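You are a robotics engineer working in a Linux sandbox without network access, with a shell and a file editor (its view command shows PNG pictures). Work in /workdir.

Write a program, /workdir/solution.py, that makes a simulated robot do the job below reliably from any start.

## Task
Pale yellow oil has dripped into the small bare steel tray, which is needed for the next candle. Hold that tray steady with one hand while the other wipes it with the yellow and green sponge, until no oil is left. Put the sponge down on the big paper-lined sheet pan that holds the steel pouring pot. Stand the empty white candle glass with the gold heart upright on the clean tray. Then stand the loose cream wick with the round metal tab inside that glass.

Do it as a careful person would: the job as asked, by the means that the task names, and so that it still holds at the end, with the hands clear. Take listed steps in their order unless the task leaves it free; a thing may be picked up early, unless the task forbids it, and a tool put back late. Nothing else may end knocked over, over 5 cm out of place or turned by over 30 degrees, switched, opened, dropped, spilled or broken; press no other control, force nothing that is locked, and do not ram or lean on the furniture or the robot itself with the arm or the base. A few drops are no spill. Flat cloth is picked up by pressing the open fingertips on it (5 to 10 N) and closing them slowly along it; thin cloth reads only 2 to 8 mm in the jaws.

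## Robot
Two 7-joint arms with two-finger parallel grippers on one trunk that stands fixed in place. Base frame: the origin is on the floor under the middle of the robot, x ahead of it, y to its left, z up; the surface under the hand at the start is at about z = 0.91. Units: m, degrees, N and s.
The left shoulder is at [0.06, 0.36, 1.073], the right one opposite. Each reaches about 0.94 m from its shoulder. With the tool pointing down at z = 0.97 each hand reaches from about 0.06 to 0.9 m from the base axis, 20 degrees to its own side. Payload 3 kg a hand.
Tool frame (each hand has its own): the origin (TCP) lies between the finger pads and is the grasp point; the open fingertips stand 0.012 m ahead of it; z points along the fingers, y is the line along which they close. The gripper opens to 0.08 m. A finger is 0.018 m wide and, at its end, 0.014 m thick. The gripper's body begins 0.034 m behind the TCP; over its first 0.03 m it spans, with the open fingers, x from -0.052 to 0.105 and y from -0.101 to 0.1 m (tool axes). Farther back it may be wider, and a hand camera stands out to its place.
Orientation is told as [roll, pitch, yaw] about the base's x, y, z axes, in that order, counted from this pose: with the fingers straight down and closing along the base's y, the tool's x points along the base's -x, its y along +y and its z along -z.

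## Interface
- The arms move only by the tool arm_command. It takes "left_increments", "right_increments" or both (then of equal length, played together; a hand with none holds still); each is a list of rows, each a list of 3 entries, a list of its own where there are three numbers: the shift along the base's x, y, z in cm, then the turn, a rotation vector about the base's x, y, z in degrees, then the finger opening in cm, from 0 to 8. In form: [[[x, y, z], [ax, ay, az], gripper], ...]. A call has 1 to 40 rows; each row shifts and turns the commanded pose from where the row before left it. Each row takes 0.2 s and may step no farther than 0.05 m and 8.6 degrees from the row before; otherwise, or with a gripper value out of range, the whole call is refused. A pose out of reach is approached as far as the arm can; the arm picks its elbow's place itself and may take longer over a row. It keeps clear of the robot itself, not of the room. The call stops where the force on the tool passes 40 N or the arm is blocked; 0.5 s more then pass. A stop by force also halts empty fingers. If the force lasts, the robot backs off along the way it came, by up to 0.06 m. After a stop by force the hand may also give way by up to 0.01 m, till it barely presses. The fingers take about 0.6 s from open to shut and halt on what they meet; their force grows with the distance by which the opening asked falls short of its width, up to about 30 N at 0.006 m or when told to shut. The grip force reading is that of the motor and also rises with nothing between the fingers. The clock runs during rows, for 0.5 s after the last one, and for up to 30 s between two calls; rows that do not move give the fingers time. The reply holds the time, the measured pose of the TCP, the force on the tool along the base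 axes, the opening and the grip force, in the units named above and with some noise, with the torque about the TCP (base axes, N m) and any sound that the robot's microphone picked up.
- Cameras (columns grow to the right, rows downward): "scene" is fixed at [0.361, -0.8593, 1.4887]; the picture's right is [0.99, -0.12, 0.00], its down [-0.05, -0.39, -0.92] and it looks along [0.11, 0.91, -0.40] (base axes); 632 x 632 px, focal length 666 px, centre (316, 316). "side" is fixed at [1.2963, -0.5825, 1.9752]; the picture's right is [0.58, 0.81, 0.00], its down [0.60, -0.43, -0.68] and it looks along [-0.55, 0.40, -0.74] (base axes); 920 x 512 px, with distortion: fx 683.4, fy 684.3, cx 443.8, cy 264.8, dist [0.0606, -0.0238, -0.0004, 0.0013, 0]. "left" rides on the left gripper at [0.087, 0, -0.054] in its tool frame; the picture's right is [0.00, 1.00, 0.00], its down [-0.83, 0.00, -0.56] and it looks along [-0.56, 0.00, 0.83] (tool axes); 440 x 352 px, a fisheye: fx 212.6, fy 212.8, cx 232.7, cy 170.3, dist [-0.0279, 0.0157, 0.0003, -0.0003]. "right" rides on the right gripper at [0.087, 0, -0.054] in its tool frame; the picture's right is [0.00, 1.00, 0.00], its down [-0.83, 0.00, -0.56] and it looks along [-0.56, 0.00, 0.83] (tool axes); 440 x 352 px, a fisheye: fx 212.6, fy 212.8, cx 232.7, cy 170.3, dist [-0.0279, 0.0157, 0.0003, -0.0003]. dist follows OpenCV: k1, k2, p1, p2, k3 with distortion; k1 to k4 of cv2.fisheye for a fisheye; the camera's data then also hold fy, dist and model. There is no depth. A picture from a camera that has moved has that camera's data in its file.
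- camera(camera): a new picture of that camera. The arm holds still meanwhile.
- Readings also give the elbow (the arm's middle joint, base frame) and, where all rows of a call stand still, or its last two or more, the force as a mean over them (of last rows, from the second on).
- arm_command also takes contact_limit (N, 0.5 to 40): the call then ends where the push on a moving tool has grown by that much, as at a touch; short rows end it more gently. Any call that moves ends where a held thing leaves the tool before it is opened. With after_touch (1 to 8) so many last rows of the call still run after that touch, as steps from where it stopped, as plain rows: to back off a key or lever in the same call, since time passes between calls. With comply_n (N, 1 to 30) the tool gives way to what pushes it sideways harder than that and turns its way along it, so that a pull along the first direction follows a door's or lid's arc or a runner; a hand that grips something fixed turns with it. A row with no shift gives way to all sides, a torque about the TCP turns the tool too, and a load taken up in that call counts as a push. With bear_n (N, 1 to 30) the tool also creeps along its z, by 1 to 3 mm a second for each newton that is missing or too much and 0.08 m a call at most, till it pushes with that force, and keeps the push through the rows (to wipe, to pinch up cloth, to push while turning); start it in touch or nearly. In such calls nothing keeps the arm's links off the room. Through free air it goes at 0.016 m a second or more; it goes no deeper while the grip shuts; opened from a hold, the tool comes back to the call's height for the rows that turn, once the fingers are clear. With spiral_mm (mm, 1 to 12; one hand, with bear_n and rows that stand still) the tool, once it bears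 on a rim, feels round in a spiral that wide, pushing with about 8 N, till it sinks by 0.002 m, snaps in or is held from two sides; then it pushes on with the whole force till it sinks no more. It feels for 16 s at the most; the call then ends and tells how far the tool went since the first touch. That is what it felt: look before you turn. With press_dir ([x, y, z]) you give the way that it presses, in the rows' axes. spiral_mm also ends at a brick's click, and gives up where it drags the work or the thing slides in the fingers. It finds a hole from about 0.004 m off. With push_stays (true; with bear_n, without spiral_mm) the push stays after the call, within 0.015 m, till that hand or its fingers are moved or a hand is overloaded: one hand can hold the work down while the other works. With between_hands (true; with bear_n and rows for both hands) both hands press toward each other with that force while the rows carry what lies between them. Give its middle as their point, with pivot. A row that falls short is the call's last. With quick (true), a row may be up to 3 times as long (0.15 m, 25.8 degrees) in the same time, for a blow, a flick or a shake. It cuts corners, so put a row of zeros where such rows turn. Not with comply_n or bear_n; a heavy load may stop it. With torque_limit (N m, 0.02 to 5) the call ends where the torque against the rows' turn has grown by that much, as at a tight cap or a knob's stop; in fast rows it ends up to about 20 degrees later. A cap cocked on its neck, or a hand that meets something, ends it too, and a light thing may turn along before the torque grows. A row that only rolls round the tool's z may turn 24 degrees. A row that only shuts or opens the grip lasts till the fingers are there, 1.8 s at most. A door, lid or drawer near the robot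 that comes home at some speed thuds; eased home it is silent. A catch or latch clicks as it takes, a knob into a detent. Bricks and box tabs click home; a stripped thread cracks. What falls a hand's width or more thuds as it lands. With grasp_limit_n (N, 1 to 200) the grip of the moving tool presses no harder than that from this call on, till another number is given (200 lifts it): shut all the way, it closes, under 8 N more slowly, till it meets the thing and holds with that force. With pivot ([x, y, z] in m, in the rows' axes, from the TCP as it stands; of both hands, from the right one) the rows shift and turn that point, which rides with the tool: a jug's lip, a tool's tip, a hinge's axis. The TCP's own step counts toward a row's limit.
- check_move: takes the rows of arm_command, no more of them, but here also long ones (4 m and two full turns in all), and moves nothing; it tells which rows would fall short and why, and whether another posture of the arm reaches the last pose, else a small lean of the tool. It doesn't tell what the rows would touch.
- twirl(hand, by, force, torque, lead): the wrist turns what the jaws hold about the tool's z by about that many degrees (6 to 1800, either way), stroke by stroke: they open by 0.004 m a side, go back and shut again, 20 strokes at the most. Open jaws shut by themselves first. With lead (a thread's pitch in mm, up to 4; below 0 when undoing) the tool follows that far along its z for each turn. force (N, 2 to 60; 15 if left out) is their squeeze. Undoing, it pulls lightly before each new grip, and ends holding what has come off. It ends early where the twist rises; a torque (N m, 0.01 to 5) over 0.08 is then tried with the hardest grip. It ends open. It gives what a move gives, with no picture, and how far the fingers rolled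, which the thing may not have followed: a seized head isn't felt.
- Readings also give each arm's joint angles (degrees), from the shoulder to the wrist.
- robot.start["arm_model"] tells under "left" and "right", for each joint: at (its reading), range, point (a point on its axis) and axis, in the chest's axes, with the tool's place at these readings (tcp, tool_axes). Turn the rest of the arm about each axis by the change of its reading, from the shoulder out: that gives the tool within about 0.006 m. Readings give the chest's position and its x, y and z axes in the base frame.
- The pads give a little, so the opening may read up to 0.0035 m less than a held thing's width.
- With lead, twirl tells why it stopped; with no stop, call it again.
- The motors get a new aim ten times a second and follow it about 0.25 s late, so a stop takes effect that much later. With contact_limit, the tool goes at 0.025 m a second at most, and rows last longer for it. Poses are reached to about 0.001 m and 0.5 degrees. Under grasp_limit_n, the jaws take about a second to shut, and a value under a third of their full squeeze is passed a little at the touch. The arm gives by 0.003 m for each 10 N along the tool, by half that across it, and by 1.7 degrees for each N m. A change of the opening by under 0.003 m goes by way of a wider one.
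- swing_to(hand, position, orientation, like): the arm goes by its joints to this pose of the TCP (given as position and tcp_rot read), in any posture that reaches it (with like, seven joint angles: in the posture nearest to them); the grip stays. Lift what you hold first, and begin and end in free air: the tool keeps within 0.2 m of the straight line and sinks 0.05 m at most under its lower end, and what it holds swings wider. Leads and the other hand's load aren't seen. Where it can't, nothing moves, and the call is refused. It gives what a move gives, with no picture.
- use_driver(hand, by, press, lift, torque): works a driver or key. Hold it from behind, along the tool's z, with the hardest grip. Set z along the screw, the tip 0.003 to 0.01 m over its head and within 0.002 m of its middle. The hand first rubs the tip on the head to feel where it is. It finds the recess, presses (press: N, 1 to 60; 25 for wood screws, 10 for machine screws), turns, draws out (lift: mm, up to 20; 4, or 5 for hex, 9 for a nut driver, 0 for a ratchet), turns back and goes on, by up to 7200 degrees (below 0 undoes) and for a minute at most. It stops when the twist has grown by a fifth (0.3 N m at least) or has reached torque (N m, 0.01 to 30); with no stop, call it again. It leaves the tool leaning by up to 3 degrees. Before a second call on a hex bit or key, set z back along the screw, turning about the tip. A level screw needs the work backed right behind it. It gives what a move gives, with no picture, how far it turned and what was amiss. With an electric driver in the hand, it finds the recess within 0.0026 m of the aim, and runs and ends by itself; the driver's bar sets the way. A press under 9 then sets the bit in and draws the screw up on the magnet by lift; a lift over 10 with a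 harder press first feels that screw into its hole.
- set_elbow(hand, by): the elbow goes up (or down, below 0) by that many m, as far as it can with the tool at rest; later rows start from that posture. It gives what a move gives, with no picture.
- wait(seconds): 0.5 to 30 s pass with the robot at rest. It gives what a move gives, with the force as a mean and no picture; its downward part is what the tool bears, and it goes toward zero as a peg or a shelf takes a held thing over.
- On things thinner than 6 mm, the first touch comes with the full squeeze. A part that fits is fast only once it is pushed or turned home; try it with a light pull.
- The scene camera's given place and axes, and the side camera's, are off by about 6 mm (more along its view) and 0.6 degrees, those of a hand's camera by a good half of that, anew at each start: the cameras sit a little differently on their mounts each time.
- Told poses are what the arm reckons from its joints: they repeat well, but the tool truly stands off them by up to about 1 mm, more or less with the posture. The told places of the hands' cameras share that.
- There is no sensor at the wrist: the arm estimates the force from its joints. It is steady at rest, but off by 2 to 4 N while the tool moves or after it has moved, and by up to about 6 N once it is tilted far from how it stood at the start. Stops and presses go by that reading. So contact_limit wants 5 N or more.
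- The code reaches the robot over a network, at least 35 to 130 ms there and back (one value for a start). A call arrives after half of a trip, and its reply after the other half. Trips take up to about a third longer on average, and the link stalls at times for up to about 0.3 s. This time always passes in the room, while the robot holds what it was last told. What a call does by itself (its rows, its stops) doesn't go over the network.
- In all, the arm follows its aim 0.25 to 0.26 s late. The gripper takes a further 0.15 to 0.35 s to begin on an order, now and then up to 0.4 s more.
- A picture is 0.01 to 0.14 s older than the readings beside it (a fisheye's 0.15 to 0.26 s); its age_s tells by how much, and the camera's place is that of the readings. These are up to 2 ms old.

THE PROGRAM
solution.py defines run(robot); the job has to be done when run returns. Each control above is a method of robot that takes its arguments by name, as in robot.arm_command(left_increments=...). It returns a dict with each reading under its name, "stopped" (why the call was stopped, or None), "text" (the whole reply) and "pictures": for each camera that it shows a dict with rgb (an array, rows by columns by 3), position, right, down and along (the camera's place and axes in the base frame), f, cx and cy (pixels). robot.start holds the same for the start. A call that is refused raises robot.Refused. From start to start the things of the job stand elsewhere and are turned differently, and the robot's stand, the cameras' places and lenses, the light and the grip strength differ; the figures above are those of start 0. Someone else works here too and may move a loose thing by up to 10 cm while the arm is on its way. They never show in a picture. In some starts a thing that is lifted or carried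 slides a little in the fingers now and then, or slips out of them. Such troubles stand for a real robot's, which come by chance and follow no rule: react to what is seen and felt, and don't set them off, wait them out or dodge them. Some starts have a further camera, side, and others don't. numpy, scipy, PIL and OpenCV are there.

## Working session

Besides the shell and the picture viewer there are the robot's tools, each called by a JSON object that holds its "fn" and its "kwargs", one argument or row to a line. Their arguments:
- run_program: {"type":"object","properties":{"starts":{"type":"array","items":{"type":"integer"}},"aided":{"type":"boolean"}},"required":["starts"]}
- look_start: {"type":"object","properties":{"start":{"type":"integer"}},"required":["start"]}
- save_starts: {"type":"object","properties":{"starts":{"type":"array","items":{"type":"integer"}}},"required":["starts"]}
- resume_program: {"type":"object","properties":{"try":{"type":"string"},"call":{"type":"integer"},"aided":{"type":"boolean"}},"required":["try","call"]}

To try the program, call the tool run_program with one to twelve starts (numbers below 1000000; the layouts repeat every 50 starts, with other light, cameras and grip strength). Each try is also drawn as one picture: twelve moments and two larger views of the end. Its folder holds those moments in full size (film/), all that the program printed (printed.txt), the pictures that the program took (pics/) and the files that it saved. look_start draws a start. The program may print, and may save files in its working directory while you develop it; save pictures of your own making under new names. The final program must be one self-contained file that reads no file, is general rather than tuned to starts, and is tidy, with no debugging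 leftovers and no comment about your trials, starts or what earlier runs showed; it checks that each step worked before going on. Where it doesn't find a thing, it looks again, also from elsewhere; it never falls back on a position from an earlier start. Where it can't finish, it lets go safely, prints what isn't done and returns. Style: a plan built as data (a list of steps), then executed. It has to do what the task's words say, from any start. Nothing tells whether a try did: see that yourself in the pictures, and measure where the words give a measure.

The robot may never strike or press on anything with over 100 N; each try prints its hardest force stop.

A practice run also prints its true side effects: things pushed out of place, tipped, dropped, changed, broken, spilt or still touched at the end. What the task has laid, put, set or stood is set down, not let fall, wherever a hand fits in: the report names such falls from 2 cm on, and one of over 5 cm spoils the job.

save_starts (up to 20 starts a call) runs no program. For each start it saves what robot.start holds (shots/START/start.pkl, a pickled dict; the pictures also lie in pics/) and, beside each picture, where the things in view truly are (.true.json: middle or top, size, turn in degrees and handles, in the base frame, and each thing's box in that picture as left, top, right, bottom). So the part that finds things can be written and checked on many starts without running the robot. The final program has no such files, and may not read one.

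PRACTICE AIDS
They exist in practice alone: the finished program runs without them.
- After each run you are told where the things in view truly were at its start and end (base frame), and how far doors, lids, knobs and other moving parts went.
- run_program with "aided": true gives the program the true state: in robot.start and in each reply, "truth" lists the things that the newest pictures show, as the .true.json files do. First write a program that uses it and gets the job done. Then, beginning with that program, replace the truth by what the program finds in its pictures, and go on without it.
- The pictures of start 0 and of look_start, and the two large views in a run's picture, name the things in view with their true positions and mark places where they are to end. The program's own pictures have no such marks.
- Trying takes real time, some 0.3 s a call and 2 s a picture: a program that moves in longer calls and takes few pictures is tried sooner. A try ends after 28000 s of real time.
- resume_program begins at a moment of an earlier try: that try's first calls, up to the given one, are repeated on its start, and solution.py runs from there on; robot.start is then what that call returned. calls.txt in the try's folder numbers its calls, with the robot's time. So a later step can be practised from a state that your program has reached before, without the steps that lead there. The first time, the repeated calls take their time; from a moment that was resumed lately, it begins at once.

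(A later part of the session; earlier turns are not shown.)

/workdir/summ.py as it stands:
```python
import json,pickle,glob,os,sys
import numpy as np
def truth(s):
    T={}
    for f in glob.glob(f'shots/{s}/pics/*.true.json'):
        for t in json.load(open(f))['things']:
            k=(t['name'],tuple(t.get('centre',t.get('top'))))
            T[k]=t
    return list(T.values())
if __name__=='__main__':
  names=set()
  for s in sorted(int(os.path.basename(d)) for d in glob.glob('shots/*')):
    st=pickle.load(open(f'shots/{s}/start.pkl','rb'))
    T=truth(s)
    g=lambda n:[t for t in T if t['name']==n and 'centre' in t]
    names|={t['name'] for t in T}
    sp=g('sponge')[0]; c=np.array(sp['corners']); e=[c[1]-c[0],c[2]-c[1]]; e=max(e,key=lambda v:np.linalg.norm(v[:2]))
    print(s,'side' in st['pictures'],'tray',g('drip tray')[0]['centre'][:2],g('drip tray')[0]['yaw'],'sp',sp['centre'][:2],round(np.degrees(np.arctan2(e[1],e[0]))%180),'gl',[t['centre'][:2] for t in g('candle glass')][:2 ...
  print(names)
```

```bash
cd /workdir; cat src/e_steps.py; cat dev/debug.py
```

```text
# ---------------------------------------------------------------- what is known, and looking again

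class Job:
    """The arms, and where each thing was last seen."""

    def __init__(self, robot):
        self.arms = Arms(robot)
        self.pan = self.tray = self.oil = self.sponge = self.glass = self.wick = None
        self.pan_views = []
        self.wipe = None            # the Wipe that was chosen
        self.sponge_home = None     # where the sponge was first taken from
        self.held_wick = None       # the wick's frame as seen from the hand that has it

    def sponge_hand(self):
        return next((hand for hand in HANDS if self.arms.load[hand] == 'sponge'), None)

    def find_wick(self, views, area):
        rims = [rim_balls(self.pan, PAN_HALF - 0.011, TABLE_Z + 0.017, 0.02),
                rim_balls(self.tray, TRAY_HALF - 0.004, TABLE_Z + 0.008, 0.008)]
        return find_lying_wick(views, area, np.vstack(rims))


def lookouts(hand, near):
    """Poses to look from: over the place where the thing was last seen, then over the whole work area."""
    spots = [(0.44, 0.2 * SIDE[hand]), (0.66, 0.15 * SIDE[hand]), (0.66, -0.1 * SIDE[hand]), (0.44, -0.1 * SIDE[hand])]
    spots = spots if near is None else [near[:2]] + sorted(spots, key=lambda spot: length(near[:2] - spot))
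    return [within_reach(hand, Pose([max(x - 0.02, 0.36), y, z], -turn * SIDE[hand], 5))
            for z, turn in ((1.15, 10), (1.09, 50)) for x, y in spots]


def search(job, hand, what, find, near=None):
    """Looks from one place after another until find sees the thing."""
    for pose in lookouts(hand, near):
        job.arms.travel(hand, pose)
        found = find([job.arms.look(hand)], WORK_AREA)
        if found is not None:
            return found
    raise Trouble(f"the {what} can't be seen")


def close_in(job, hand, what, find, thing, grip, hover):
    """Hovers over the grip and looks again, until the thing lies where the hand expects it. Returns where."""
    for _ in range(5):
        expected = grip(thing)
        job.arms.travel(hand, within_reach(hand, expected.shifted(hover * UP)), height=1.04)
        thing = find([job.arms.look(hand)], around(expected.position, 0.2))
        if thing is None:
            thing = search(job, hand, what, find, expected.position)
        elif (length(grip(thing).position - expected.position) < 0.02
              and abs(wrap(grip(thing).angles[0] - expected.angles[0], 180)) < 15):
            return thing
    raise Trouble(f"the {what} doesn't stay in one place")


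# ---------------------------------------------------------------- the steps

def survey(job):
    arms = job.arms
    views = [arms.view(hand, arms.robot.start['pictures'][hand]) for hand in HANDS]
    job.pan, job.tray = find_pan(views), find_tray(views)
    if job.pan is None:
        job.pan = search(job, 'right', 'sheet pan', find_pan)
    if job.tray is None:
        job.tray = search(job, 'left', 'tray', find_tray)
    over_tray = Pose([max(job.tray[0] - 0.04, 0.36), job.tray[1] + 0.06, 1.16], -15)
    over_pan = Pose([job.pan[0] - 0.07, min(job.pan[1] - 0.04, job.tray[1] - 0.24), 1.13], 10)
    arms.travel('left', over_tray, within_reach('right', over_pan))
    close = [arms.look(hand) for hand in HANDS]
    job.pan_views = close[1:]
    job.glass = find_glass(close[1:], around(job.pan, 0.24))
    job.wick = job.find_wick(close[1:], around(job.pan, 0.26))
    job.sponge = find_sponge(close + views)
    tray = find_tray(close[:1], around(job.tray, 0.25))
    job.tray = job.tray if tray is None else tray
    job.oil = find_oil(close[:1] + views, job.tray)[0]
    if not len(job.oil):
        job.tray, job.oil = search(job, 'left', 'oil', find_oily_tray, job.tray)


def find_oily_tray(views, area):
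    tray = find_tray(views, area)
    oil = () if tray is None else find_oil(views, tray)[0]
    return (tray, oil) if len(oil) else None


def pick_up_sponge(job, hand, next_yaw=None):
    arms = job.arms
    if job.sponge_hand() == OTHER[hand]:
        lay_sponge(job, OTHER[hand], sponge_grip(OTHER[hand], job.sponge_home))
    if job.sponge_hand() == hand:
        return
    if job.sponge is None:
        job.sponge = search(job, hand, 'sponge', find_sponge)
    arms.opening[hand] = 0.08
    job.sponge = close_in(job, hand, 'sponge', find_sponge, job.sponge,
                          lambda sponge: sponge_grip(hand, sponge, next_yaw), 0.1)
    job.sponge_home = job.sponge if job.sponge_home is None else job.sponge_home
    yaw = arms.pose(hand).angles[0]
    grip = Pose(at_height(job.sponge, SPONGE_GRIP_Z), yaw + wrap(job.sponge[2] - yaw, 180), SPONGE_PITCH)
    arms.go(hand, grip.shifted(0.026 * UP), rest=0)
    if arms.feel(hand, grip, 7) and arms.pose(hand).position[2] > SPONGE_GRIP_Z + 0.006:
        raise Trouble('the fingers met something on their way round the sponge')
    arms.seize(hand, 'sponge', SPONGE_SQUEEZED)
    arms.go(hand, within_reach(hand, grip.shifted(0.05 * UP)), step=0.025, rest=0)


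def lay_sponge(job, hand, rest):
    arms = job.arms
    arms.travel(hand, within_reach(hand, rest.shifted(0.025 * UP)), height=1.04)
    arms.feel(hand, rest.at_height(SPONGE_GRIP_Z - 0.002), 5)
    job.sponge = np.r_[arms.pose(hand).position[:2], rest.angles[0]]
    arms.release(hand, 0.066)
    arms.go(hand, arms.pose(hand).backed(0.03), within_reach(hand, rest.shifted(0.1 * UP)), step=0.025)


def take_sponge(job):
    job.wipe = choose_wipe(job.tray, job.oil, job.sponge_hand())
    pick_up_sponge(job, job.wipe.hand, job.wipe.yaw)


def waiting_pose(job):
    """Where the sponge waits beside the tray, far enough off not to be mirrored in it."""
    hand = job.wipe.hand
    return Pose([np.clip(job.tray[0], 0.42, 0.48), job.tray[1] + 0.29 * SIDE[hand], 1.04], job.wipe.yaw, SPONGE_PITCH)


def inspect_tray(job):
    """The holding hand looks into the tray from two heights. Tells whether the tray lay where it was expected."""
    arms, hand, hold = job.arms, OTHER[job.wipe.hand], job.wipe.hold
    inward = 0.05 * unit(at_height(job.tray, HOLD_Z) - hold.position)
    poses = [hold.shifted(0.17 * UP + inward), hold.shifted(0.09 * UP)]
    views, known = [], job.tray
    for pose in sorted(poses, key=lambda pose: length(pose.position - arms.pose(hand).position)):
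        arms.travel(hand, pose, waiting_pose(job), height=1.01)
        views.append(arms.look(hand))
    tray = find_tray(views, around(known, 0.26))
    last = find_tray(views[-1:], around(known, 0.26))
    if tray is None or last is None or length(last[:2] - tray[:2]) > 0.012:
        tray = search(job, hand, 'tray', find_tray, known) if last is None else last
        views = [arms.look(hand)]
    job.tray = np.r_[tray[:2], known[2] + wrap(tray[2] - known[2], 180)]
    oil, judged = find_oil(views, job.tray)
    if judged < 0.85:
        arms.travel(hand, hold.shifted(0.12 * UP - inward), waiting_pose(job))
        oil, judged = find_oil(views + [arms.look(hand)], job.tray)
    return oil, judged, length(job.tray[:2] - known[:2]) < 0.02 and abs(job.tray[2] - known[2]) < 10


def hold_tray(job):
    arms, hand = job.arms, OTHER[job.wipe.hand]
    arms.opening[hand] = HOLD_OPENING
    for _ in range(3):
        oil, _, in_place = inspect_tray(job)
        job.oil = oil if len(oil) else job.oil
        job.wipe = choose_wipe(job.tray, job.oil, job.wipe.hand)
        if job.wipe.hand == hand:
            raise Trouble('as the tray lies now, the hands have to change parts')
        if in_place:
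            break
    hold = job.wipe.hold
    arms.travel(hand, hold.shifted(0.018 * UP), waiting_pose(job), height=0.98)
    if not arms.feel(hand, hold.shifted(-0.007 * UP), 5) or arms.pose(hand).position[2] > HOLD_Z + 0.006:
        raise Trouble("the fingers didn't come down on the tray's floor")
    arms.go(hand, rest=6, bear_n=12, push_stays=True, press_dir=[0, 0, -1])


def wipe_tray(job):
    arms, wipe = job.arms, job.wipe
    poses = [Pose(point, wipe.yaw, SPONGE_PITCH)
             for point in placed(job.tray, raised(wipe_strokes(wipe), SPONGE_GRIP_Z))]
    outward = 0.04 * unit(at_height(poses[0].position - wipe.hold.position, 0))
    job.sponge = np.r_[poses[0].position[:2], wipe.yaw]
    arms.go(wipe.hand, poses[0].shifted(outward + 0.05 * UP), poses[0].shifted(0.02 * UP), step=0.03, rest=0)
    arms.feel(wipe.hand, poses[0].shifted(-0.003 * UP), 5)
    bear = dict(bear_n=6, press_dir=[0, 0, -1])
    arms.go(wipe.hand, rest=5, **bear)
    for part in (poses[1:9], poses[9:]):
        z = max(arms.pose(wipe.hand).position[2], SPONGE_GRIP_Z - 0.002)
        arms.go(wipe.hand, *(pose.at_height(z) for pose in part), step=0.014, rest=0, **bear)
    arms.go(wipe.hand, poses[-1].shifted(0.03 * UP), poses[-1].shifted(outward + 0.06 * UP), step=0.03, rest=0)


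def check_tray_clean(job):
    oil, judged, _ = inspect_tray(job)
    if len(oil):
        job.oil = oil
        raise Trouble('oil is still to be seen in the tray')
    if judged < 0.7:
        raise Trouble("glare hides too much of the tray's floor")


def put_sponge_on_pan(job):
    arms = job.arms
    posts = [] if job.glass is None else [glass_post(job.glass)]
    for hand in (job.sponge_hand() or 'right', 'right'):
        rest = sponge_rest(hand, job.pan_views, job.pan, job.wick, posts)
        if rest is not None:
            break
    else:
        arms.travel('right', lookouts('right', job.pan - [0.08, 0.08, 0])[0], height=1.04)
        job.pan_views = [arms.look('right')]
        raise Trouble('no bare paper is to be seen for the sponge')
    pick_up_sponge(job, hand, rest.angles[0])
    job.sponge = np.r_[rest.position[:2], rest.angles[0]]
    arms.travel(hand, within_reach(hand, rest.shifted(0.12 * UP)), height=1.04)
    view = arms.look(hand)
    under = placed(job.sponge, filled(SPONGE_HALF - 0.004, FLOOR_Z, 0.003))[None]
    if (view.read(view.paper, under) < -0.5).mean() > 0.02:
        job.pan_views = job.pan_views + [view, view]
        raise Trouble('something lies where the sponge was to go')
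    lay_sponge(job, hand, rest)


def check_sponge_on_pan(job):
    hand = min(HANDS, key=lambda hand: length(job.arms.pose(hand).position[:2] - job.sponge[:2]))
    sponge = find_sponge([job.arms.look(hand)], around(job.sponge, 0.2))
    job.sponge = search(job, 'right', 'sponge', find_sponge, job.sponge) if sponge is None else sponge
    if not lies_within(placed(job.sponge, outline(SPONGE_HALF, 0)), job.pan, PAPER_HALF + 0.012):
        raise Trouble("the sponge doesn't lie on the pan's paper")


def lies_within(points, flat, half):
    offsets = np.atleast_2d(points)[:, :2] - flat[:2]
    return all((np.abs(offsets @ heading(flat[2] + 90 * k)[:2]) <= half[k]).all() for k in (0, 1))


def take_glass(job):
    arms = job.arms
    if arms.load['right'] == 'glass':
        return
    if job.glass is None:
        job.glass = search(job, 'right', 'white glass', find_glass, job.pan)
    arms.opening['right'] = 0.034
    job.glass = close_in(job, 'right', 'white glass', find_glass, job.glass, glass_grip, 0.09)
    grip = glass_grip(job.glass)
    arms.go('right', grip.shifted(0.036 * UP), rest=0)
    if arms.feel('right', grip) and arms.pose('right').position[2] > GLASS_GRIP_Z + 0.005:
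        raise Trouble("the fingers met something on their way round the glass's wall")
    arms.seize('right', 'glass')
    arms.go('right', grip.shifted(0.042 * UP), step=0.014, rest=0)


def stand_glass_on_tray(job):
    arms = job.arms
    for _ in range(3):
        place = glass_grip(job.tray)
        job.glass = job.tray[:2]
        arms.go('right', place.shifted(0.042 * UP), step=0.022)
        tray = find_tray([arms.look('left')], around(job.tray, 0.26))
        if tray is None or length(tray[:2] - job.tray[:2]) < 0.02:
            break
        job.tray = tray
    arms.go('right', place.shifted(0.014 * UP), step=0.014, rest=0)
    if not arms.feel('right', place.shifted(-0.008 * UP)):
        raise Trouble("the glass didn't meet the tray")
    arms.release('right', 0.034)
    arms.go('right', place.shifted(0.04 * UP), place.shifted(0.11 * UP), step=0.02)


def check_glass_on_tray(job):
    views = [job.arms.look('right')]
    glass, tray = find_glass(views, around(job.glass, 0.15)), find_tray(views, around(job.tray, 0.26))
    job.glass = search(job, 'right', 'white glass', find_glass, job.glass) if glass is None else glass
    job.tray = job.tray if tray is None else tray
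    if not lies_within(job.glass, job.tray, TRAY_FLOOR_HALF - GLASS_RADIUS + 0.006):
        raise Trouble("the glass doesn't stand on the tray's floor")


def take_wick(job):
    arms = job.arms
    if 'wick' in arms.load.values():
        return
    if job.wick is None:
        job.wick = search(job, 'right', 'wick', job.find_wick, job.pan)
    arms.opening['right'] = 0.024
    job.wick = close_in(job, 'right', 'wick', job.find_wick, job.wick, wick_grip, 0.11)
    grip = wick_grip(job.wick)
    arms.go('right', grip.shifted(0.016 * UP), step=0.03)
    arms.look('right')
    if arms.feel('right', grip.shifted(-0.008 * UP), 5) and arms.pose('right').position[2] > WICK_GRIP_Z + 0.005:
        raise Trouble('the hand met something on its way down to the wick')
    floor = arms.pose('right').position[2]
    arms.go('right', grip.at_height(floor + 0.0015), rest=0)
    arms.seize('right', 'wick')
    job.held_wick = relative(job.wick, grip.shifted(0.0015 * UP))
    arms.go('right', within_reach('right', grip.shifted(0.05 * UP)), step=0.017)
    arms.look('right')


def hand_wick_over(job):
    arms = job.arms
    if arms.load['left'] == 'wick':
        return
    offer = offering_pose(job.held_wick)
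    grip = tip_grip(carried(job.held_wick, offer))
    arms.opening['left'] = 0.04
    arms.travel('right', offer, grip.backed(0.1).shifted(0.04 * UP), height=1.04, step=0.03)
    arms.look('right')
    wick = carried(job.held_wick, arms.pose('right'))
    grip = tip_grip(wick)
    arms.go('left', grip.backed(0.05), step=0.025)
    arms.look('left')
    arms.go('left', grip, step=0.0125)
    arms.look('left')
    arms.seize('left', 'wick')
    job.held_wick = relative(wick, grip)
    arms.release('right', 0.03)
    arms.go('right', arms.pose('right').backed(0.05), step=0.017, rest=0)


def stand_wick_in_glass(job):
    arms = job.arms
    rim, floor = FLOOR_Z + GLASS_HEIGHT, FLOOR_Z + GLASS_FOOT + 0.001
    beside = at_height(job.glass, rim + 0.02) - [0, 0.13, 0]
    arms.travel('left', standing_pose(job.held_wick, beside), step=0.025)
    view = arms.look('left')
    wick, fit = refit_wick([view], carried(job.held_wick, arms.pose('left')), WICK_TIP_GRIP,
                           [0.002, 0.003, 0.003], [3, 3, 5])
    if fit > 0.4:
        job.held_wick = relative(wick, arms.pose('left'))
    for _ in range(3):
        arms.go('left', standing_pose(job.held_wick, at_height(job.glass, rim + 0.02)), step=0.025)
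        glass = find_glass([arms.look('left')], around(job.glass, 0.15))
        if glass is None:
            raise Trouble("the glass can't be seen under the wick")
        job.glass, moved = glass, length(glass - job.glass)
        if moved < 0.01:
            break
    pose = standing_pose(job.held_wick, at_height(job.glass, floor))
    arms.go('left', pose.shifted(0.07 * UP), pose.shifted(0.012 * UP), step=0.018)
    arms.look('left')
    if arms.feel('left', pose.shifted(-0.005 * UP), 5):
        arms.go('left', arms.pose('left').shifted(0.001 * UP), rest=0)
    job.wick = carried(job.held_wick, arms.pose('left'))
    arms.release('left', 0.005, 0.012, 0.045)
    arms.go('left', arms.pose('left').backed(0.05), step=0.015)


def check_wick_in_glass(job):
    wick, fit = refit_wick([job.arms.look('left')], job.wick, 0, [0.003, 0.003, 0.002], [3, 3, 8])
    if fit < 0.35 or wick.axes[2, 2] < math.cos(math.radians(12)):
        raise Trouble("the wick isn't seen standing in the glass")


def clear_hands(job):
    job.arms.travel('left', PARK['left'], height=1.13)


# ---------------------------------------------------------------- the plan

Stage = namedtuple('Stage', 'aim steps tries')

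PLAN = [
    Stage('find the things', [survey], 2),
    Stage('wipe the oil out of the tray', [take_sponge, hold_tray, wipe_tray, check_tray_clean], 2),
    Stage('put the sponge down on the sheet pan', [put_sponge_on_pan, check_sponge_on_pan], 3),
    Stage('stand the glass on the tray', [take_glass, stand_glass_on_tray, check_glass_on_tray], 2),
    Stage('stand the wick in the glass', [take_wick, hand_wick_over, stand_wick_in_glass, check_wick_in_glass], 1),
    Stage('take the hands away', [clear_hands], 1),
]


def carry_out(job, stage):
    """Runs the stage's steps in order, from the first again after any trouble. Tells whether they all worked."""
    for _ in range(stage.tries):
        try:
            for step in stage.steps:
                step(job)
            return True
        except (Trouble, job.arms.robot.Refused) as trouble:
            print(f'{stage.aim}: {trouble}')
            job.arms.rise()
    return False


def run(robot):
    job = Job(robot)
    for number, stage in enumerate(PLAN):
        if not carry_out(job, stage):
            print('Not done:', '; '.join(later.aim for later in PLAN[number:]))
            return
    print('Done.')


# ---- development logging
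import pickle, traceback
LOG = dict(step='', looks=[], job=None, n=0)
def _r(v, k=3): return np.round(np.asarray(v, float), k).tolist()
def _truth(T):
    out = []
    for t in T or []:
        if 'centre' in t and t['name'] in ('sponge', 'drip tray', 'tabbed wick', 'candle glass'):
            out.append('%s%s y%s t%s' % (t['name'].split()[-1][:2], t['centre'], t.get('yaw', t.get('top_z')), t.get('tilt', '')))
    return ' '.join(out)
_play0 = Arms._play
def _play(self, tracks, rest, **o):
    try:
        return _play0(self, tracks, rest, **o)
    finally:
        L = self.readings
        for h, tr in tracks.items():
            if len(tr) > 1 or len(tracks) == 1:
                print('   %6.1f %s n%d' % (L['time_s'], h[0], len(tr) - 1), L[h + '_position'], _r(self.pose(h).angles, 0), 'e%.1f' % (1000 * length(self.pose(h).position - tr[-1].position)),
                      'F', L[h + '_wrist_force'], 'w', L[h + '_grip_width'], L[h + '_finger_force'], 'q', [int(q) for q in L[h + '_joint angles']], list(o)[:1] or '', L['stopped'] or '',
                      [l for l in L['text'].split('\n') if 'sound' in l] or '')
Arms._play = _play
_view0 = Arms.view
def _view(self, hand, picture):
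    v = _view0(self, hand, picture); v.n = len(LOG['looks'])
    p = {k: x for k, x in picture.items() if k != 'rgb'}; p['png'] = cv2.imencode('.png', picture['rgb'])[1]
    j = LOG['job']
    LOG['looks'].append(dict(hand=hand, pic=p, step=LOG['step'], load=dict(self.load), white=self.white, opening=dict(self.opening),
        readings={k: x for k, x in self.readings.items() if k not in ('pictures', 'arm_model')},
        job={k: (tuple(x) if isinstance(x, Frame) else x) for k, x in vars(j).items() if k in ('pan', 'tray', 'sponge', 'glass', 'wick', 'held_wick')}))
    return v
Arms.view = _view
def _show(x):
    if isinstance(x, Frame): return 'tab%s z%s x%s mid%s' % (_r(x.position, 4), _r(x.axes[:, 2], 2), _r(x.axes[:, 0], 2), _r(x.position + x.axes @ [0.004, 0, 0.0755], 4))
    if isinstance(x, tuple): return ' '.join(str(_show(y)) for y in x)
    if isinstance(x, np.ndarray): return _r(x, 4) if x.ndim == 1 else '%d pts %s' % (len(x), _r(x.mean(0)) if len(x) else '')
    return x if x is None else round(x, 3)
def _logged(name, fitter):
    f = globals()[name]
    def g(views, *a, **k):
        out = f(views, *a, **k); globals()[name].__dict__.update(f.__dict__)
        fit = getattr(globals().get(fitter), 'fit', '')
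        print('  >', name, [v.n for v in views], _show(out), 'fit', _r(fit, 2) if fit != '' else '', ('in ' + _show(a[0])) if name == 'refit_wick' else '')
        return out
    globals()[name] = g
for _n, _f in (('find_sponge', 'find_pattern'), ('find_tray', 'find_pattern'), ('find_pan', 'find_pattern'), ('find_oil', ''), ('find_glass', 'find_glass'), ('find_lying_wick', 'find_lying_wick'), ('refit_wick', '')):
    _logged(_n, _f)
def _step(f):
    def g(job):
        LOG['step'] = f.__name__; print('== %s t=%.1f' % (f.__name__, job.arms.readings['time_s']), _truth(job.arms.readings.get('truth'))); return f(job)
    return g
PLAN = [s._replace(steps=[_step(f) for f in s.steps]) for s in PLAN]
_init0 = Job.__init__
def _init(self, robot): _init0(self, robot); LOG['job'] = self
Job.__init__ = _init
_run0 = run
def run(robot):
    try: _run0(robot)
    except Exception: print(traceback.format_exc())
    finally:
        print('END t', LOG['job'].arms.readings['time_s']); pickle.dump(LOG['looks'], open('looks.pkl', 'wb'))
```

```bash
cd /workdir; ls runs | tail -5; ls runs/013_start3; cut -c1-230 runs/013_start3/printed.txt | head -90
```

```text
011_start16
012_start16
013_start0
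013_start2
013_start3
calls.txt
film
film.png
looks.pkl
pics
printed.txt
solution.py
== survey t=0.0 sp[0.511, -0.031, 0.926] y0.942 t tr[0.452, 0.125, 0.915] y179.0 t0 gl[0.766, -0.009, 0.956] y-91.0 t0 wi[0.799, -0.077, 0.918] y-91.0 t93 gl[0.768, 0.093, 0.956] y-91.0 t0
  > find_pan [0, 1] [0.7832, -0.0732, 89.5506] fit 0.62 
  > find_tray [0, 1] [0.4515, 0.1235, -1.3058] fit 0.7 
      2.8 l n4 [0.4121, 0.184, 1.1601] [-15.0, 0.0, -0.0] e0.8 F [0.9, -0.3, 0.7] w 0.0799 0.2 q [12, -30, 11, 135, 6, 75, 5]   
      2.8 r n7 [0.7135, -0.1166, 1.1286] [10.0, 0.0, -0.0] e1.4 F [-0.5, 2.2, -1.9] w 0.0799 0.1 q [13, 27, 9, 71, -4, 81, 12]   
  > find_glass [3] [0.7652, -0.0117] fit 0.79 
  > find_lying_wick [3] None fit [0.54, 0.39, 0.39, 0.38, 0.35, 0.34] 
  > find_sponge [2, 3, 0, 1] [0.5108, -0.0296, 1.3246] fit 0.77 
  > find_tray [2] [0.4568, 0.1279, -0.8651] fit 0.8 
  > find_oil [2, 0, 1] 277 pts [-0.04, 0.002] 0.998 fit  
== take_sponge t=2.8 sp[0.511, -0.031, 0.926] y0.942 t tr[0.452, 0.125, 0.915] y179.0 t0 gl[0.766, -0.009, 0.956] y-91.0 t0 wi[0.799, -0.077, 0.918] y-91.0 t93 gl[0.768, 0.093, 0.956] y-91.0 t0
      7.2 l n7 [0.5099, -0.0298, 1.037] [1.0, -18.0, 0.0] e0.9 F [0.6, 0.7, 0.7] w 0.0799 0.0 q [11, 5, 32, 121, -23, 43, 60]   
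      7.2 r n13 [0.3782, -0.5005, 1.2202] [45.0, -0.0, 0.0] e1.9 F [0.8, 1.8, -0.6] w 0.0799 0.0 q [-3, -39, -14, 132, -8, 86, -59]   
  > find_sponge [4] [0.5134, -0.027, 0.8919] fit 0.81 
      8.4 l n2 [0.5135, -0.0279, 0.9636] [1.0, -18.0, -0.0] e1.1 F [1.3, -0.5, 2.6] w 0.0799 0.1 q [12, 13, 29, 124, -32, 35, 68]   
     10.4 l n7 [0.5138, -0.026, 0.9364] [1.0, -18.0, 0.0] e1.3 F [1.1, 1.0, 0.5] w 0.0799 0.1 q [14, 15, 27, 124, -37, 33, 70] ['contact_limit']  
     12.3 l n0 [0.5139, -0.0264, 0.9369] [1.0, -18.0, 0.0] e0.6 F [0.6, 1.0, 3.0] w 0.0415 6.7 q [14, 15, 27, 124, -37, 33, 70]   
     13.3 l n2 [0.5134, -0.0274, 0.9864] [1.0, -18.0, -0.0] e0.7 F [1.7, 0.2, 0.2] w 0.0411 6.2 q [12, 10, 30, 124, -29, 36, 64]   
== hold_tray t=13.3 sp[0.511, -0.028, 0.974] y0.992 t tr[0.452, 0.125, 0.915] y179.0 t0 gl[0.766, -0.009, 0.956] y-91.0 t0 wi[0.799, -0.077, 0.918] y-91.0 t93 gl[0.768, 0.093, 0.956] y-91.0 t0
     17.5 r n17 [0.4842, 0.1203, 1.098] [179.0, -18.0, 0.0] e1.4 F [-1.0, -0.8, 0.1] w 0.0401 0.1 q [41, 24, 3, 79, 11, 89, -135]   
     17.5 l n13 [0.4566, 0.4186, 1.0405] [-0.0, -18.0, 0.0] e0.9 F [1.1, -0.6, 0.4] w 0.0411 5.9 q [0, -32, -9, 160, -4, 33, -6]   
     19.1 r n3 [0.5319, 0.1045, 1.0174] [179.0, -18.0, 0.0] e0.8 F [-0.3, 2.0, -0.6] w 0.0401 0.1 q [38, 31, 3, 79, 10, 82, -140]   
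     19.1 l n1 [0.4571, 0.417, 1.0394] [-1.0, -18.0, -0.0] e1.2 F [1.2, 0.1, 0.3] w 0.0411 6.4 q [0, -32, -10, 160, -3, 34, -7]   
  > find_tray [5, 6] [0.4549, 0.13, -1.2501] fit 0.64 
  > find_tray [6] [0.4551, 0.1305, -1.6963] fit 0.64 
  > find_oil [5, 6] 269 pts [-0.034, 0.003] 1.0 fit  
     20.7 r n2 [0.5314, 0.1283, 0.9451] [179.0, -18.0, 0.0] e0.5 F [0.0, 0.0, -1.0] w 0.0401 0.0 q [40, 38, 2, 79, 11, 75, -139]   
     20.7 l n1 [0.4551, 0.4207, 1.0402] [-1.0, -18.0, 0.0] e0.8 F [-0.1, 0.5, -0.4] w 0.0411 5.8 q [0, -32, -10, 160, -4, 33, -7]   
     22.7 r n7 [0.5317, 0.128, 0.9278] [179.0, -18.0, 0.0] e7.8 F [1.0, 1.2, -1.4] w 0.0401 0.2 q [40, 39, 2, 80, 11, 73, -140] ['contact_limit'] stopped in row 7 (right hand): the force on the tool changed by as much as was asked
     24.5 r n0 [0.5316, 0.1281, 0.9277] [179.0, -18.0, 0.0] e0.2 F [-1.4, -1.8, 12.3] w 0.0401 0.7 q [40, 39, 2, 80, 11, 73, -140] ['bear_n']  
== wipe_tray t=24.5 sp[0.452, 0.42, 1.027] y1.046 t tr[0.452, 0.125, 0.915] y179.0 t0 gl[0.766, -0.009, 0.956] y-91.0 t0 wi[0.799, -0.077, 0.918] y-91.0 t93 gl[0.768, 0.093, 0.956] y-91.0 t0
     27.9 l n13 [0.422, 0.1309, 0.9567] [-1.0, -18.0, 0.0] e0.4 F [0.6, 1.0, 0.8] w 0.0411 5.8 q [4, -16, 30, 159, -4, 20, 38]   
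     29.7 l n6 [0.422, 0.1314, 0.9413] [-1.0, -18.0, 0.0] e7.3 F [0.9, 0.3, 2.2] w 0.0415 7.1 q [1, -14, 33, 159, -7, 17, 41] ['contact_limit'] stopped in row 6 (left hand): the force on the tool changed by as much as was asked; t
     31.3 l n0 [0.422, 0.131, 0.9391] [-1.0, -18.0, 0.0] e2.2 F [1.1, 0.5, 4.4] w 0.0415 6.7 q [1, -13, 33, 159, -8, 17, 41] ['bear_n']  
     34.7 l n14 [0.4168, 0.1545, 0.9363] [-1.0, -18.0, -0.0] e3.1 F [2.2, -1.2, 6.1] w 0.0415 6.4 q [3, -15, 29, 163, -5, 14, 37] ['bear_n']  
     39.5 l n21 [0.4205, 0.1318, 0.936] [-1.0, -18.0, 0.0] e1.8 F [0.3, 3.1, 6.7] w 0.0415 7.1 q [0, -13, 34, 159, -8, 16, 42] ['bear_n']  
     41.0 l n4 [0.3818, 0.1307, 0.9946] [-1.0, -18.0, 0.0] e2.6 F [1.8, 0.6, -0.5] w 0.0411 5.2 q [13, -29, 27, 162, 4, 29, 34]   
== check_tray_clean t=41.0 sp[0.379, 0.131, 0.982] y1.0 t tr[0.452, 0.125, 0.915] y179.0 t0 gl[0.766, -0.009, 0.956] y-91.0 t0 wi[0.799, -0.077, 0.918] y-91.0 t93 gl[0.768, 0.093, 0.956] y-91.0 t0
     43.5 r n3 [0.5301, 0.1284, 1.0103] [179.0, -18.0, -0.0] e6.7 F [0.6, 0.3, -0.9] w 0.0401 0.0 q [39, 35, 4, 75, 10, 82, -138]   
     43.5 l n9 [0.4547, 0.4214, 1.0403] [-1.0, -18.0, 0.0] e1.5 F [1.1, -0.7, 0.4] w 0.0411 5.7 q [0, -32, -10, 160, -3, 34, -8]   
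     45.1 r n3 [0.4813, 0.1294, 1.0976] [179.0, -18.0, -0.0] e0.7 F [-0.8, 1.0, -1.0] w 0.0401 0.1 q [40, 25, 6, 78, 10, 88, -133]   
     45.1 l n1 [0.4551, 0.4192, 1.0401] [-1.0, -18.0, 0.0] e0.8 F [1.3, 0.1, 1.0] w 0.0411 6.0 q [0, -32, -9, 160, -3, 34, -8]   
  > find_tray [7, 8] [0.4548, 0.1285, 178.5825] fit 0.64 
  > find_tray [8] [0.4508, 0.1296, -1.872] fit 0.6 
  > find_oil [7, 8] 0 pts  1.0 fit  
== put_sponge_on_pan t=45.1 sp[0.453, 0.419, 1.027] y1.046 t tr[0.452, 0.125, 0.915] y179.0 t0 gl[0.766, -0.009, 0.956] y-91.0 t0 wi[0.799, -0.077, 0.918] y-91.0 t93 gl[0.768, 0.093, 0.956] y-91.0 t0
     49.7 l n15 [0.6992, -0.1107, 1.0588] [-7.0, -18.0, -0.0] e1.6 F [2.1, -0.5, 0.3] w 0.0411 5.9 q [26, 39, 17, 68, -23, 59, 41]   
     49.7 r n17 [0.3793, -0.5, 1.2195] [45.0, 0.0, 0.0] e0.9 F [-0.7, 0.6, 0.1] w 0.0401 0.1 q [-2, -39, -14, 131, -9, 86, -58]   
     51.3 l n3 [0.7001, -0.112, 0.9655] [-7.0, -18.0, 0.0] e0.9 F [1.3, -0.2, -0.1] w 0.0411 5.7 q [27, 44, 15, 73, -25, 49, 44]   
     51.3 r n1 [0.3803, -0.4999, 1.2195] [45.0, 0.0, 0.0] e0.6 F [-1.0, 0.2, 0.7] w 0.0401 0.0 q [-2, -39, -14, 131, -9, 86, -58]   
     53.9 l n8 [0.7006, -0.1117, 0.9391] [-7.0, -18.0, 0.0] e4.1 F [1.1, 0.6, 2.4] w 0.0415 6.6 q [27, 46, 14, 74, -26, 47, 44] ['contact_limit'] stopped in row 8 (left hand): the force on the tool changed by as much as was asked;
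     55.1 l n0 [0.7006, -0.1114, 0.9381] [-7.0, -18.0, 0.0] e1.0 F [0.8, 0.4, 0.6] w 0.0666 0.1 q [27, 46, 14, 74, -26, 46, 45]   
     56.9 l n5 [0.6995, -0.1107, 1.0404] [-7.0, -18.0, -0.0] e1.0 F [0.3, -0.1, -0.5] w 0.0666 0.1 q [27, 40, 15, 68, -23, 58, 41]   
== check_sponge_on_pan t=56.9 sp[0.698, -0.112, 0.929] y0.945 t tr[0.452, 0.125, 0.915] y179.0 t0 gl[0.766, -0.009, 0.956] y-91.0 t0 wi[0.799, -0.077, 0.918] y-91.0 t93 gl[0.768, 0.093, 0.956] y-91.0 t0
  > find_sponge [10] [0.7085, -0.1119, 172.7598] fit 0.73 
== take_glass t=56.9 sp[0.698, -0.112, 0.929] y0.945 t tr[0.452, 0.125, 0.915] y179.0 t0 gl[0.766, -0.009, 0.956] y-91.0 t0 wi[0.799, -0.077, 0.918] y-91.0 t93 gl[0.768, 0.093, 0.956] y-91.0 t0
     61.5 r n16 [0.7816, -0.0452, 1.0754] [27.0, -22.0, 0.0] e0.8 F [0.5, 1.0, -0.5] w 0.034 0.0 q [19, 32, 5, 78, -2, 47, -2]   
     61.5 l n18 [0.3805, 0.4988, 1.2206] [-45.0, -0.0, 0.0] e1.4 F [0.7, -0.1, 1.1] w 0.0666 0.0 q [-5, -39, -12, 131, -8, 86, -59]   
  > find_glass [11] [0.765, -0.0147] fit 0.75 
     62.7 r n2 [0.782, -0.0491, 1.021] [26.0, -22.0, 0.0] e0.3 F [0.4, 0.4, -0.1] w 0.034 0.1 q [19, 35, 5, 82, -2, 40, -1]   
     65.1 r n9 [0.7819, -0.0493, 0.9852] [26.0, -22.0, -0.0] e0.5 F [-0.1, 0.8, -1.3] w 0.034 0.0 q [19, 37, 4, 84, -2, 36, -1] ['contact_limit']  
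     66.5 r n0 [0.7819, -0.0492, 0.9853] [26.0, -22.0, 0.0] e0.1 F [-0.1, 0.9, -0.5] w 0.0051 30.1 q [19, 37, 5, 84, -2, 36, -1]   
     67.8 r n3 [0.7818, -0.0484, 1.0264] [26.0, -22.0, -0.0] e0.8 F [0.4, 0.7, -4.7] w 0.0051 30.2 q [19, 34, 5, 82, -2, 41, -1]   
== stand_glass_on_tray t=67.8 sp[0.698, -0.112, 0.929] y0.945 t tr[0.452, 0.125, 0.915] y179.0 t0 gl[0.767, -0.015, 0.997] y-88.0 t1 wi[0.799, -0.077, 0.918] y-91.0 t93 gl[0.768, 0.093, 0.956] y-91.0 t0
     71.8 r n16 [0.4836, 0.1053, 1.0269] [51.0, -22.0, -0.0] e1.0 F [-0.5, -0.2, -1.9] w 0.0041 29.7 q [29, 8, 18, 123, -2, 26, -1]   
  > find_tray [12] [0.4535, 0.1313, -1.0073] fit 0.66 
     73.0 r n2 [0.4846, 0.1041, 0.9987] [51.0, -22.0, 0.0] e0.7 F [-0.2, 0.7, -2.7] w 0.0041 29.9 q [29, 11, 17, 124, -3, 23, -1]   
     74.3 r n6 [0.4853, 0.1047, 0.9953] [51.0, -22.0, 0.0] e18.3 F [0.4, -0.2, -3.4] w 0.0041 29.5 q [29, 11, 17, 124, -3, 22, -1] ['contact_limit'] stopped in row 4 (right hand): the force on the tool changed by as much as was as
     75.5 r n0 [0.4853, 0.1048, 0.9953] [51.0, -22.0, 0.0] e0.1 F [0.8, -0.6, -1.3] w 0.0343 0.0 q [29, 11, 17, 123, -4, 23, -1]   
     77.5 r n6 [0.4836, 0.1043, 1.0944] [52.0, -22.0, -0.0] e1.0 F [1.0, -1.4, -2.5] w 0.0343 0.2 q [28, 3, 19, 118, 0, 36, -4]   
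== check_glass_on_tray t=77.5 sp[0.698, -0.112, 0.929] y0.945 t tr[0.452, 0.125, 0.915] y179.0 t0 gl[0.462, 0.132, 0.957] y-55.0 t0 wi[0.799, -0.077, 0.918] y-91.0 t93 gl[0.768, 0.093, 0.956] y-91.0 t0
  > find_glass [13] [0.457, 0.1317] fit 0.7 
  > find_tray [13] [0.4889, 0.1477, 88.6627] fit 0.54 
stand the glass on the tray: the glass doesn't stand on the tray's floor
== take_glass t=77.5 sp[0.698, -0.112, 0.929] y0.945 t tr[0.452, 0.125, 0.915] y179.0 t0 gl[0.462, 0.132, 0.957] y-55.0 t0 wi[0.799, -0.077, 0.918] y-91.0 t93 gl[0.768, 0.093, 0.956] y-91.0 t0
     78.8 r n1 [0.4865, 0.1082, 1.0753] [51.0, -22.0, -0.0] e0.5 F [-0.6, 1.1, -0.9] w 0.0343 0.0 q [28, 5, 19, 119, -1, 33, -2]   
     78.8 l n1 [0.3799, 0.4996, 1.2197] [-45.0, 0.0, -0.0] e0.5 F [0.2, -0.4, 0.4] w 0.0666 0.0 q [-5, -38, -13, 131, -8, 86, -60]   
  > find_glass [14] [0.4565, 0.1328] fit 0.69 
     80.0 r n2 [0.4864, 0.1089, 1.0213] [51.0, -22.0, 0.0] e0.5 F [1.6, 0.5, 0.6] w 0.0343 0.0 q [29, 9, 18, 121, -3, 27, -1]   
     82.8 r n10 [0.4865, 0.1086, 0.9851] [51.0, -22.0, 0.0] e0.6 F [1.0, 1.9, 0.3] w 0.0343 0.0 q [29, 13, 17, 123, -5, 21, 0] ['contact_limit']  
     84.2 r n0 [0.4864, 0.1091, 0.985] [51.0, -22.0, 0.0] e0.5 F [0.9, 2.3, 0.5] w 0.0044 29.9 q [29, 13, 18, 123, -5, 21, 0]   
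     85.6 r n3 [0.4861, 0.1084, 1.0271] [51.0, -22.0, -0.0] e0.6 F [-0.1, 0.4, -6.1] w 0.0041 29.9 q [28, 9, 19, 122, -3, 27, -2]   
== stand_glass_on_tray t=85.6 sp[0.698, -0.112, 0.929] y0.945 t tr[0.452, 0.125, 0.915] y179.0 t0 gl[0.458, 0.132, 0.999] y-52.0 t1 wi[0.799, -0.077, 0.918] y-91.0 t93 gl[0.768, 0.093, 0.956] y-91.0 t0
     86.8 r n2 [0.5181, 0.1231, 1.0266] [50.0, -22.0, 0.0] e0.5 F [0.1, -0.7, -4.2] w 0.0041 29.7 q [29, 14, 17, 114, -5, 29, 0]   
  > find_tray [15] [0.4531, 0.131, -0.7085] fit 0.61 
     88.2 r n2 [0.4823, 0.1072, 1.027] [51.0, -22.0, 0.0] e0.5 F [1.7, 1.7, -3.1] w 0.0041 30.1 q [28, 8, 19, 122, -2, 27, -1]   
  > find_tray [16] [0.4529, 0.1318, 0.1787] fit 0.65 
     89.4 r n2 [0.4827, 0.1071, 0.9996] [52.0, -22.0, 0.0] e0.6 F [-0.1, 0.4, -3.2] w 0.0041 29.5 q [29, 11, 18, 123, -4, 23, -1]   
     91.1 r n6 [0.4835, 0.1074, 0.9863] [51.0, -22.0, 0.0] e9.3 F [-0.6, 0.3, -0.8] w 0.0041 29.8 q [29, 12, 18, 124, -5, 22, 0] ['contact_limit'] stopped in row 6 (right hand): the force on the tool changed by as much as was aske
     92.5 r n0 [0.4835, 0.1074, 0.9863] [52.0, -22.0, 0.0] e0.0 F [-0.8, 0.5, 0.5] w 0.0343 0.1 q [29, 12, 18, 124, -5, 21, 0]   
```

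```bash
cd /workdir; cat dev/lib.py dev/mont.py dev/fake.py; cat shots/0/pics/*left*.true.json 2>/dev/null | head -c 3000; ls shots/0 shots/0/pics
```

```text
import sys,glob,time,json,os; sys.path[:0]=['/workdir','/workdir/dev']
from summ import truth; from io_ import load; from mont import mont
for f in sorted(glob.glob('/workdir/src/[a-d]_*.py')): exec(compile(open(f).read(),f,'exec'))
def thing(T,name): return [t for t in T if t['name']==name and 'centre' in t]
def spyaw(sp):
    k=np.array(sp['corners']); return bearing(max([k[1]-k[0],k[2]-k[1]],key=lambda v:length(v[:2])))
import pickle
def start_views(s):
    S=pickle.load(open(f'/workdir/shots/{s}/start.pkl','rb')); V={}
    P={h:Pose(S[h+'_position'],*S[h+'_tcp_rot'][::-1]) for h in HANDS}
    for h in HANDS:
        f=finger_balls(0.08); f[:,:3]=P[h].position+f[:,:3]@P[h].axes.T
        V[h]=View(S['pictures'][h],white_of(S['pictures'][h]),np.vstack([f,arm_balls(OTHER[h],P[OTHER[h]],0.08)])); V[h].rgb=S['pictures'][h]['rgb']
    return V
def show(layer): return ((np.clip(layer,-1,1)+1)*127).astype(np.uint8)
def run_view(run,name,start=None):
    p=load(f'/workdir/runs/{run}/pics/{name}'); h=name.split('_')[1]
    w=white_of(load(f"/workdir/runs/{start or run}/pics/000_{h}"))
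    v=View(p,w); v.rgb=p['rgb']; return v
def draw_wick(v,w,im=None,col=(255,0,0)):
    im=v.rgb[...,::-1].copy() if im is None else im
    if w is None: return im
    for q in v.project(np.vstack([w.position+wick_shape(np.linspace(0,WICK_LENGTH,12))@w.axes.T,w.position+TAB_RADIUS*heading(np.arange(0,360,45))@w.axes.T])): cv2.circle(im,tuple(np.rint(q).astype(int)),1,col,-1)
    return im
import sys,cv2,numpy as np
def mont(ims,cols,out='/tmp/m.png',scale=1.0):
    ims=[cv2.imread(i) if isinstance(i,str) else i for i in ims]
    ims=[cv2.resize(i,None,fx=scale,fy=scale,interpolation=cv2.INTER_CUBIC if scale>1 else cv2.INTER_AREA) if scale!=1 else i for i in ims]
    H=max(i.shape[0] for i in ims);W=max(i.shape[1] for i in ims)
    rows=(len(ims)+cols-1)//cols
    M=np.zeros((rows*H,cols*W,3),np.uint8)
    for k,i in enumerate(ims):
        if i.ndim==2:i=np.dstack([i]*3)
        M[k//cols*H:k//cols*H+i.shape[0],k%cols*W:k%cols*W+i.shape[1]]=i
    cv2.imwrite(out,M)
if __name__=='__main__':
    mont(sys.argv[3:],int(sys.argv[1]),scale=float(sys.argv[2]))
import sys,pickle,copy; sys.path[:0]=['/workdir']
import os; os.chdir('/tmp')
from solution import *
class R:
    class Refused(Exception): pass
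    def __init__(s,n): s.start=pickle.load(open(f'/workdir/shots/{n}/start.pkl','rb')); s.L={k:v for k,v in s.start.items() if k!='pictures'}; s.yaw={h:0 for h in HANDS}; s.k=0
    def camera(s,camera): return dict(pictures={camera:s.start['pictures'][camera]})
    def arm_command(s,**k):
        L=s.L=copy.deepcopy(s.L); L['stopped']=None; L['text']=''
        for h in HANDS:
            rows=k.get(h+'_increments')
            if rows is None: continue
            assert 1<=len(rows)<=40
            r,p,y=L[h+'_tcp_rot']; P=Pose(L[h+'_position'],s.yaw[h],p,r)
            for d,a,g in rows:
                assert length(d)<=5 and length(a)<=8.6,(d,a)
                P=Pose.from_axes(P.position+np.array(d)/100,turned(a)@P.axes,P.angles[0])
            s.yaw[h]=P.angles[0]; L[h+'_position']=P.position.round(4).tolist(); L[h+'_tcp_rot']=[P.angles[2],P.angles[1],wrap(P.angles[0])]
            L[h+'_joint angles']=[0,0,0,0,0,0,SIDE[h]*P.angles[0]]
            from solution import LOG
            L[h+'_grip_width']=g/100+0.0015 if g>0 else 0.005 if 'glass' in LOG['step'] and 'wick' not in LOG['step'] else 0.0015
            n=len(rows)
            if 'contact_limit' in k and LOG['step'] in('hold_tray','stand_glass_on_tray'): L['stopped']='touch'
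        L['time_s']+=0.2*n*(1 if 'contact_limit' not in k else 1)+0.6
        return L
import solution
oil0=solution.find_oil
solution.find_oil=lambda v,t:(oil0(v,t)[0][:0 if LOG['step']=='check_tray_clean' else None],1.0)
solution.lies_within=lambda *a:True
solution.refit_wick=(lambda f:lambda *a:(f(*a)[0],1))(solution.refit_wick)
run(R(int(sys.argv[1])))
{"time_s": 0.0, "things": [{"name": "sponge", "centre": [0.394, -0.073, 0.926], "corners": [[0.448, -0.078, 0.913], [0.378, -0.022, 0.913], [0.34, -0.068, 0.913], [0.41, -0.125, 0.927]], "top_z": 0.942, "box": [29, 17, 84, 94]}, {"name": "drip tray", "centre": [0.406, 0.135, 0.915], "size": [0.2, 0.14, 0.011], "yaw": 9.0, "tilt": 0, "foot_top_z": [0.91, 0.921], "box": [72, -28, 205, 111]}, {"name": "front sheet pan", "top": [0.735, -0.074, 0.912], "size": [0.4, 0.28], "yaw": -91.0}, {"name": "candle glass", "centre": [0.716, -0.009, 0.956], "size": [0.081, 0.08, 0.087], "yaw": -91.0, "tilt": 0, "foot_top_z": [0.913, 1.0], "box": [81, 173, 129, 226]}, {"name": "drip tray", "top": [0.406, 0.138, 0.912], "size": [0.18, 0.128], "yaw": 9.0}, {"name": "tabbed wick", "centre": [0.749, -0.077, 0.918], "size": [0.027, 0.019, 0.153], "yaw": -91.0, "tilt": 93, "foot_top_z": [0.904, 0.932], "box": [83, 171, 91, 189]}, {"name": "kitchen scale tare button", "centre": [0.594, 0.465, 0.929], "handles": [[0.594, 0.465, 0.931]], "moves": "slides", "axis": [0.0, 0.0, -1.0], "now": -0.0, "shut_open": [0.0, 0.002], "box": [324, 139, 332, 149]}, {"name": "candle glass", "centre": [0.718, 0.093, 0.956], "size": [0.081, 0.08, 0.087], "yaw": -91.0, "tilt": 0, "foot_top_z": [0.913, 1.0], "box": [118, 174, 167, 230]}, {"name": "curled label strip", "centre": [0.632, 0.031, 0.927], "size": [0.115, 0.046, 0.029], "yaw": -91.0, "tilt": 0, "foot_top_z":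 [0.913, 0.941], "box": [94, 146, 142, 173]}, {"name": "kitchen scale", "centre": [0.68, 0.52, 0.919], "size": [0.17, 0.22, 0.018], "yaw": -90.0, "tilt": 0, "foot_top_z": [0.91, 0.928], "box": [296, 129, 382, 216]}, {"name": "stirring stick", "centre": [0.738, -0.193, 0.914], "size": [0.15, 0.018, 0.002], "yaw": -2.0, "tilt": 0, "foot_top_z": [0.913, 0.915], "box": [56, 168, 77, 210]}, {"name": "stirring stick", "centre": [0.74, -0.244, 0.914], "size": [0.15, 0.018, 0.002], "yaw": -3.0, "tilt": 0, "foot_top_z": [0.913, 0.915], "box": [46, 168, 67, 208]}, {"name": "sheet pan", "centre": [0.735, -0.074, 0.923], "size": [0.455, 0.33, 0.027], "yaw": -91.0, "tilt": 0, "foot_top_z": [0.91, 0.937], "box": [21, 127, 183, 246]}, {"name": "parchment liner", "centre": [0.743, -0.074, 0.914], "corners": [[0.889, -0.263, 0.932], [0.89, 0.115, 0.923], [0.59, 0.137, 0.913], [0.585, -0.281, 0.913]], "top_z": 0.932, "own_corners": [[0.59, 0.137, 0.913], [0.585, -0.281, 0.913], [0.889, -0.263, 0.932], [0.893, 0.111, 0.93]], "lies_open": 1.0, "box": [31, 132, 177, 242]}]}shots/0:
pics
start.pkl

shots/0/pics:
000_left.json
000_left.png
000_left.true.json
000_right.json
000_right.png
000_right.true.json
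000_scene.json
000_scene.png
000_scene.true.json
000_side.json
000_side.png
000_side.true.json
```

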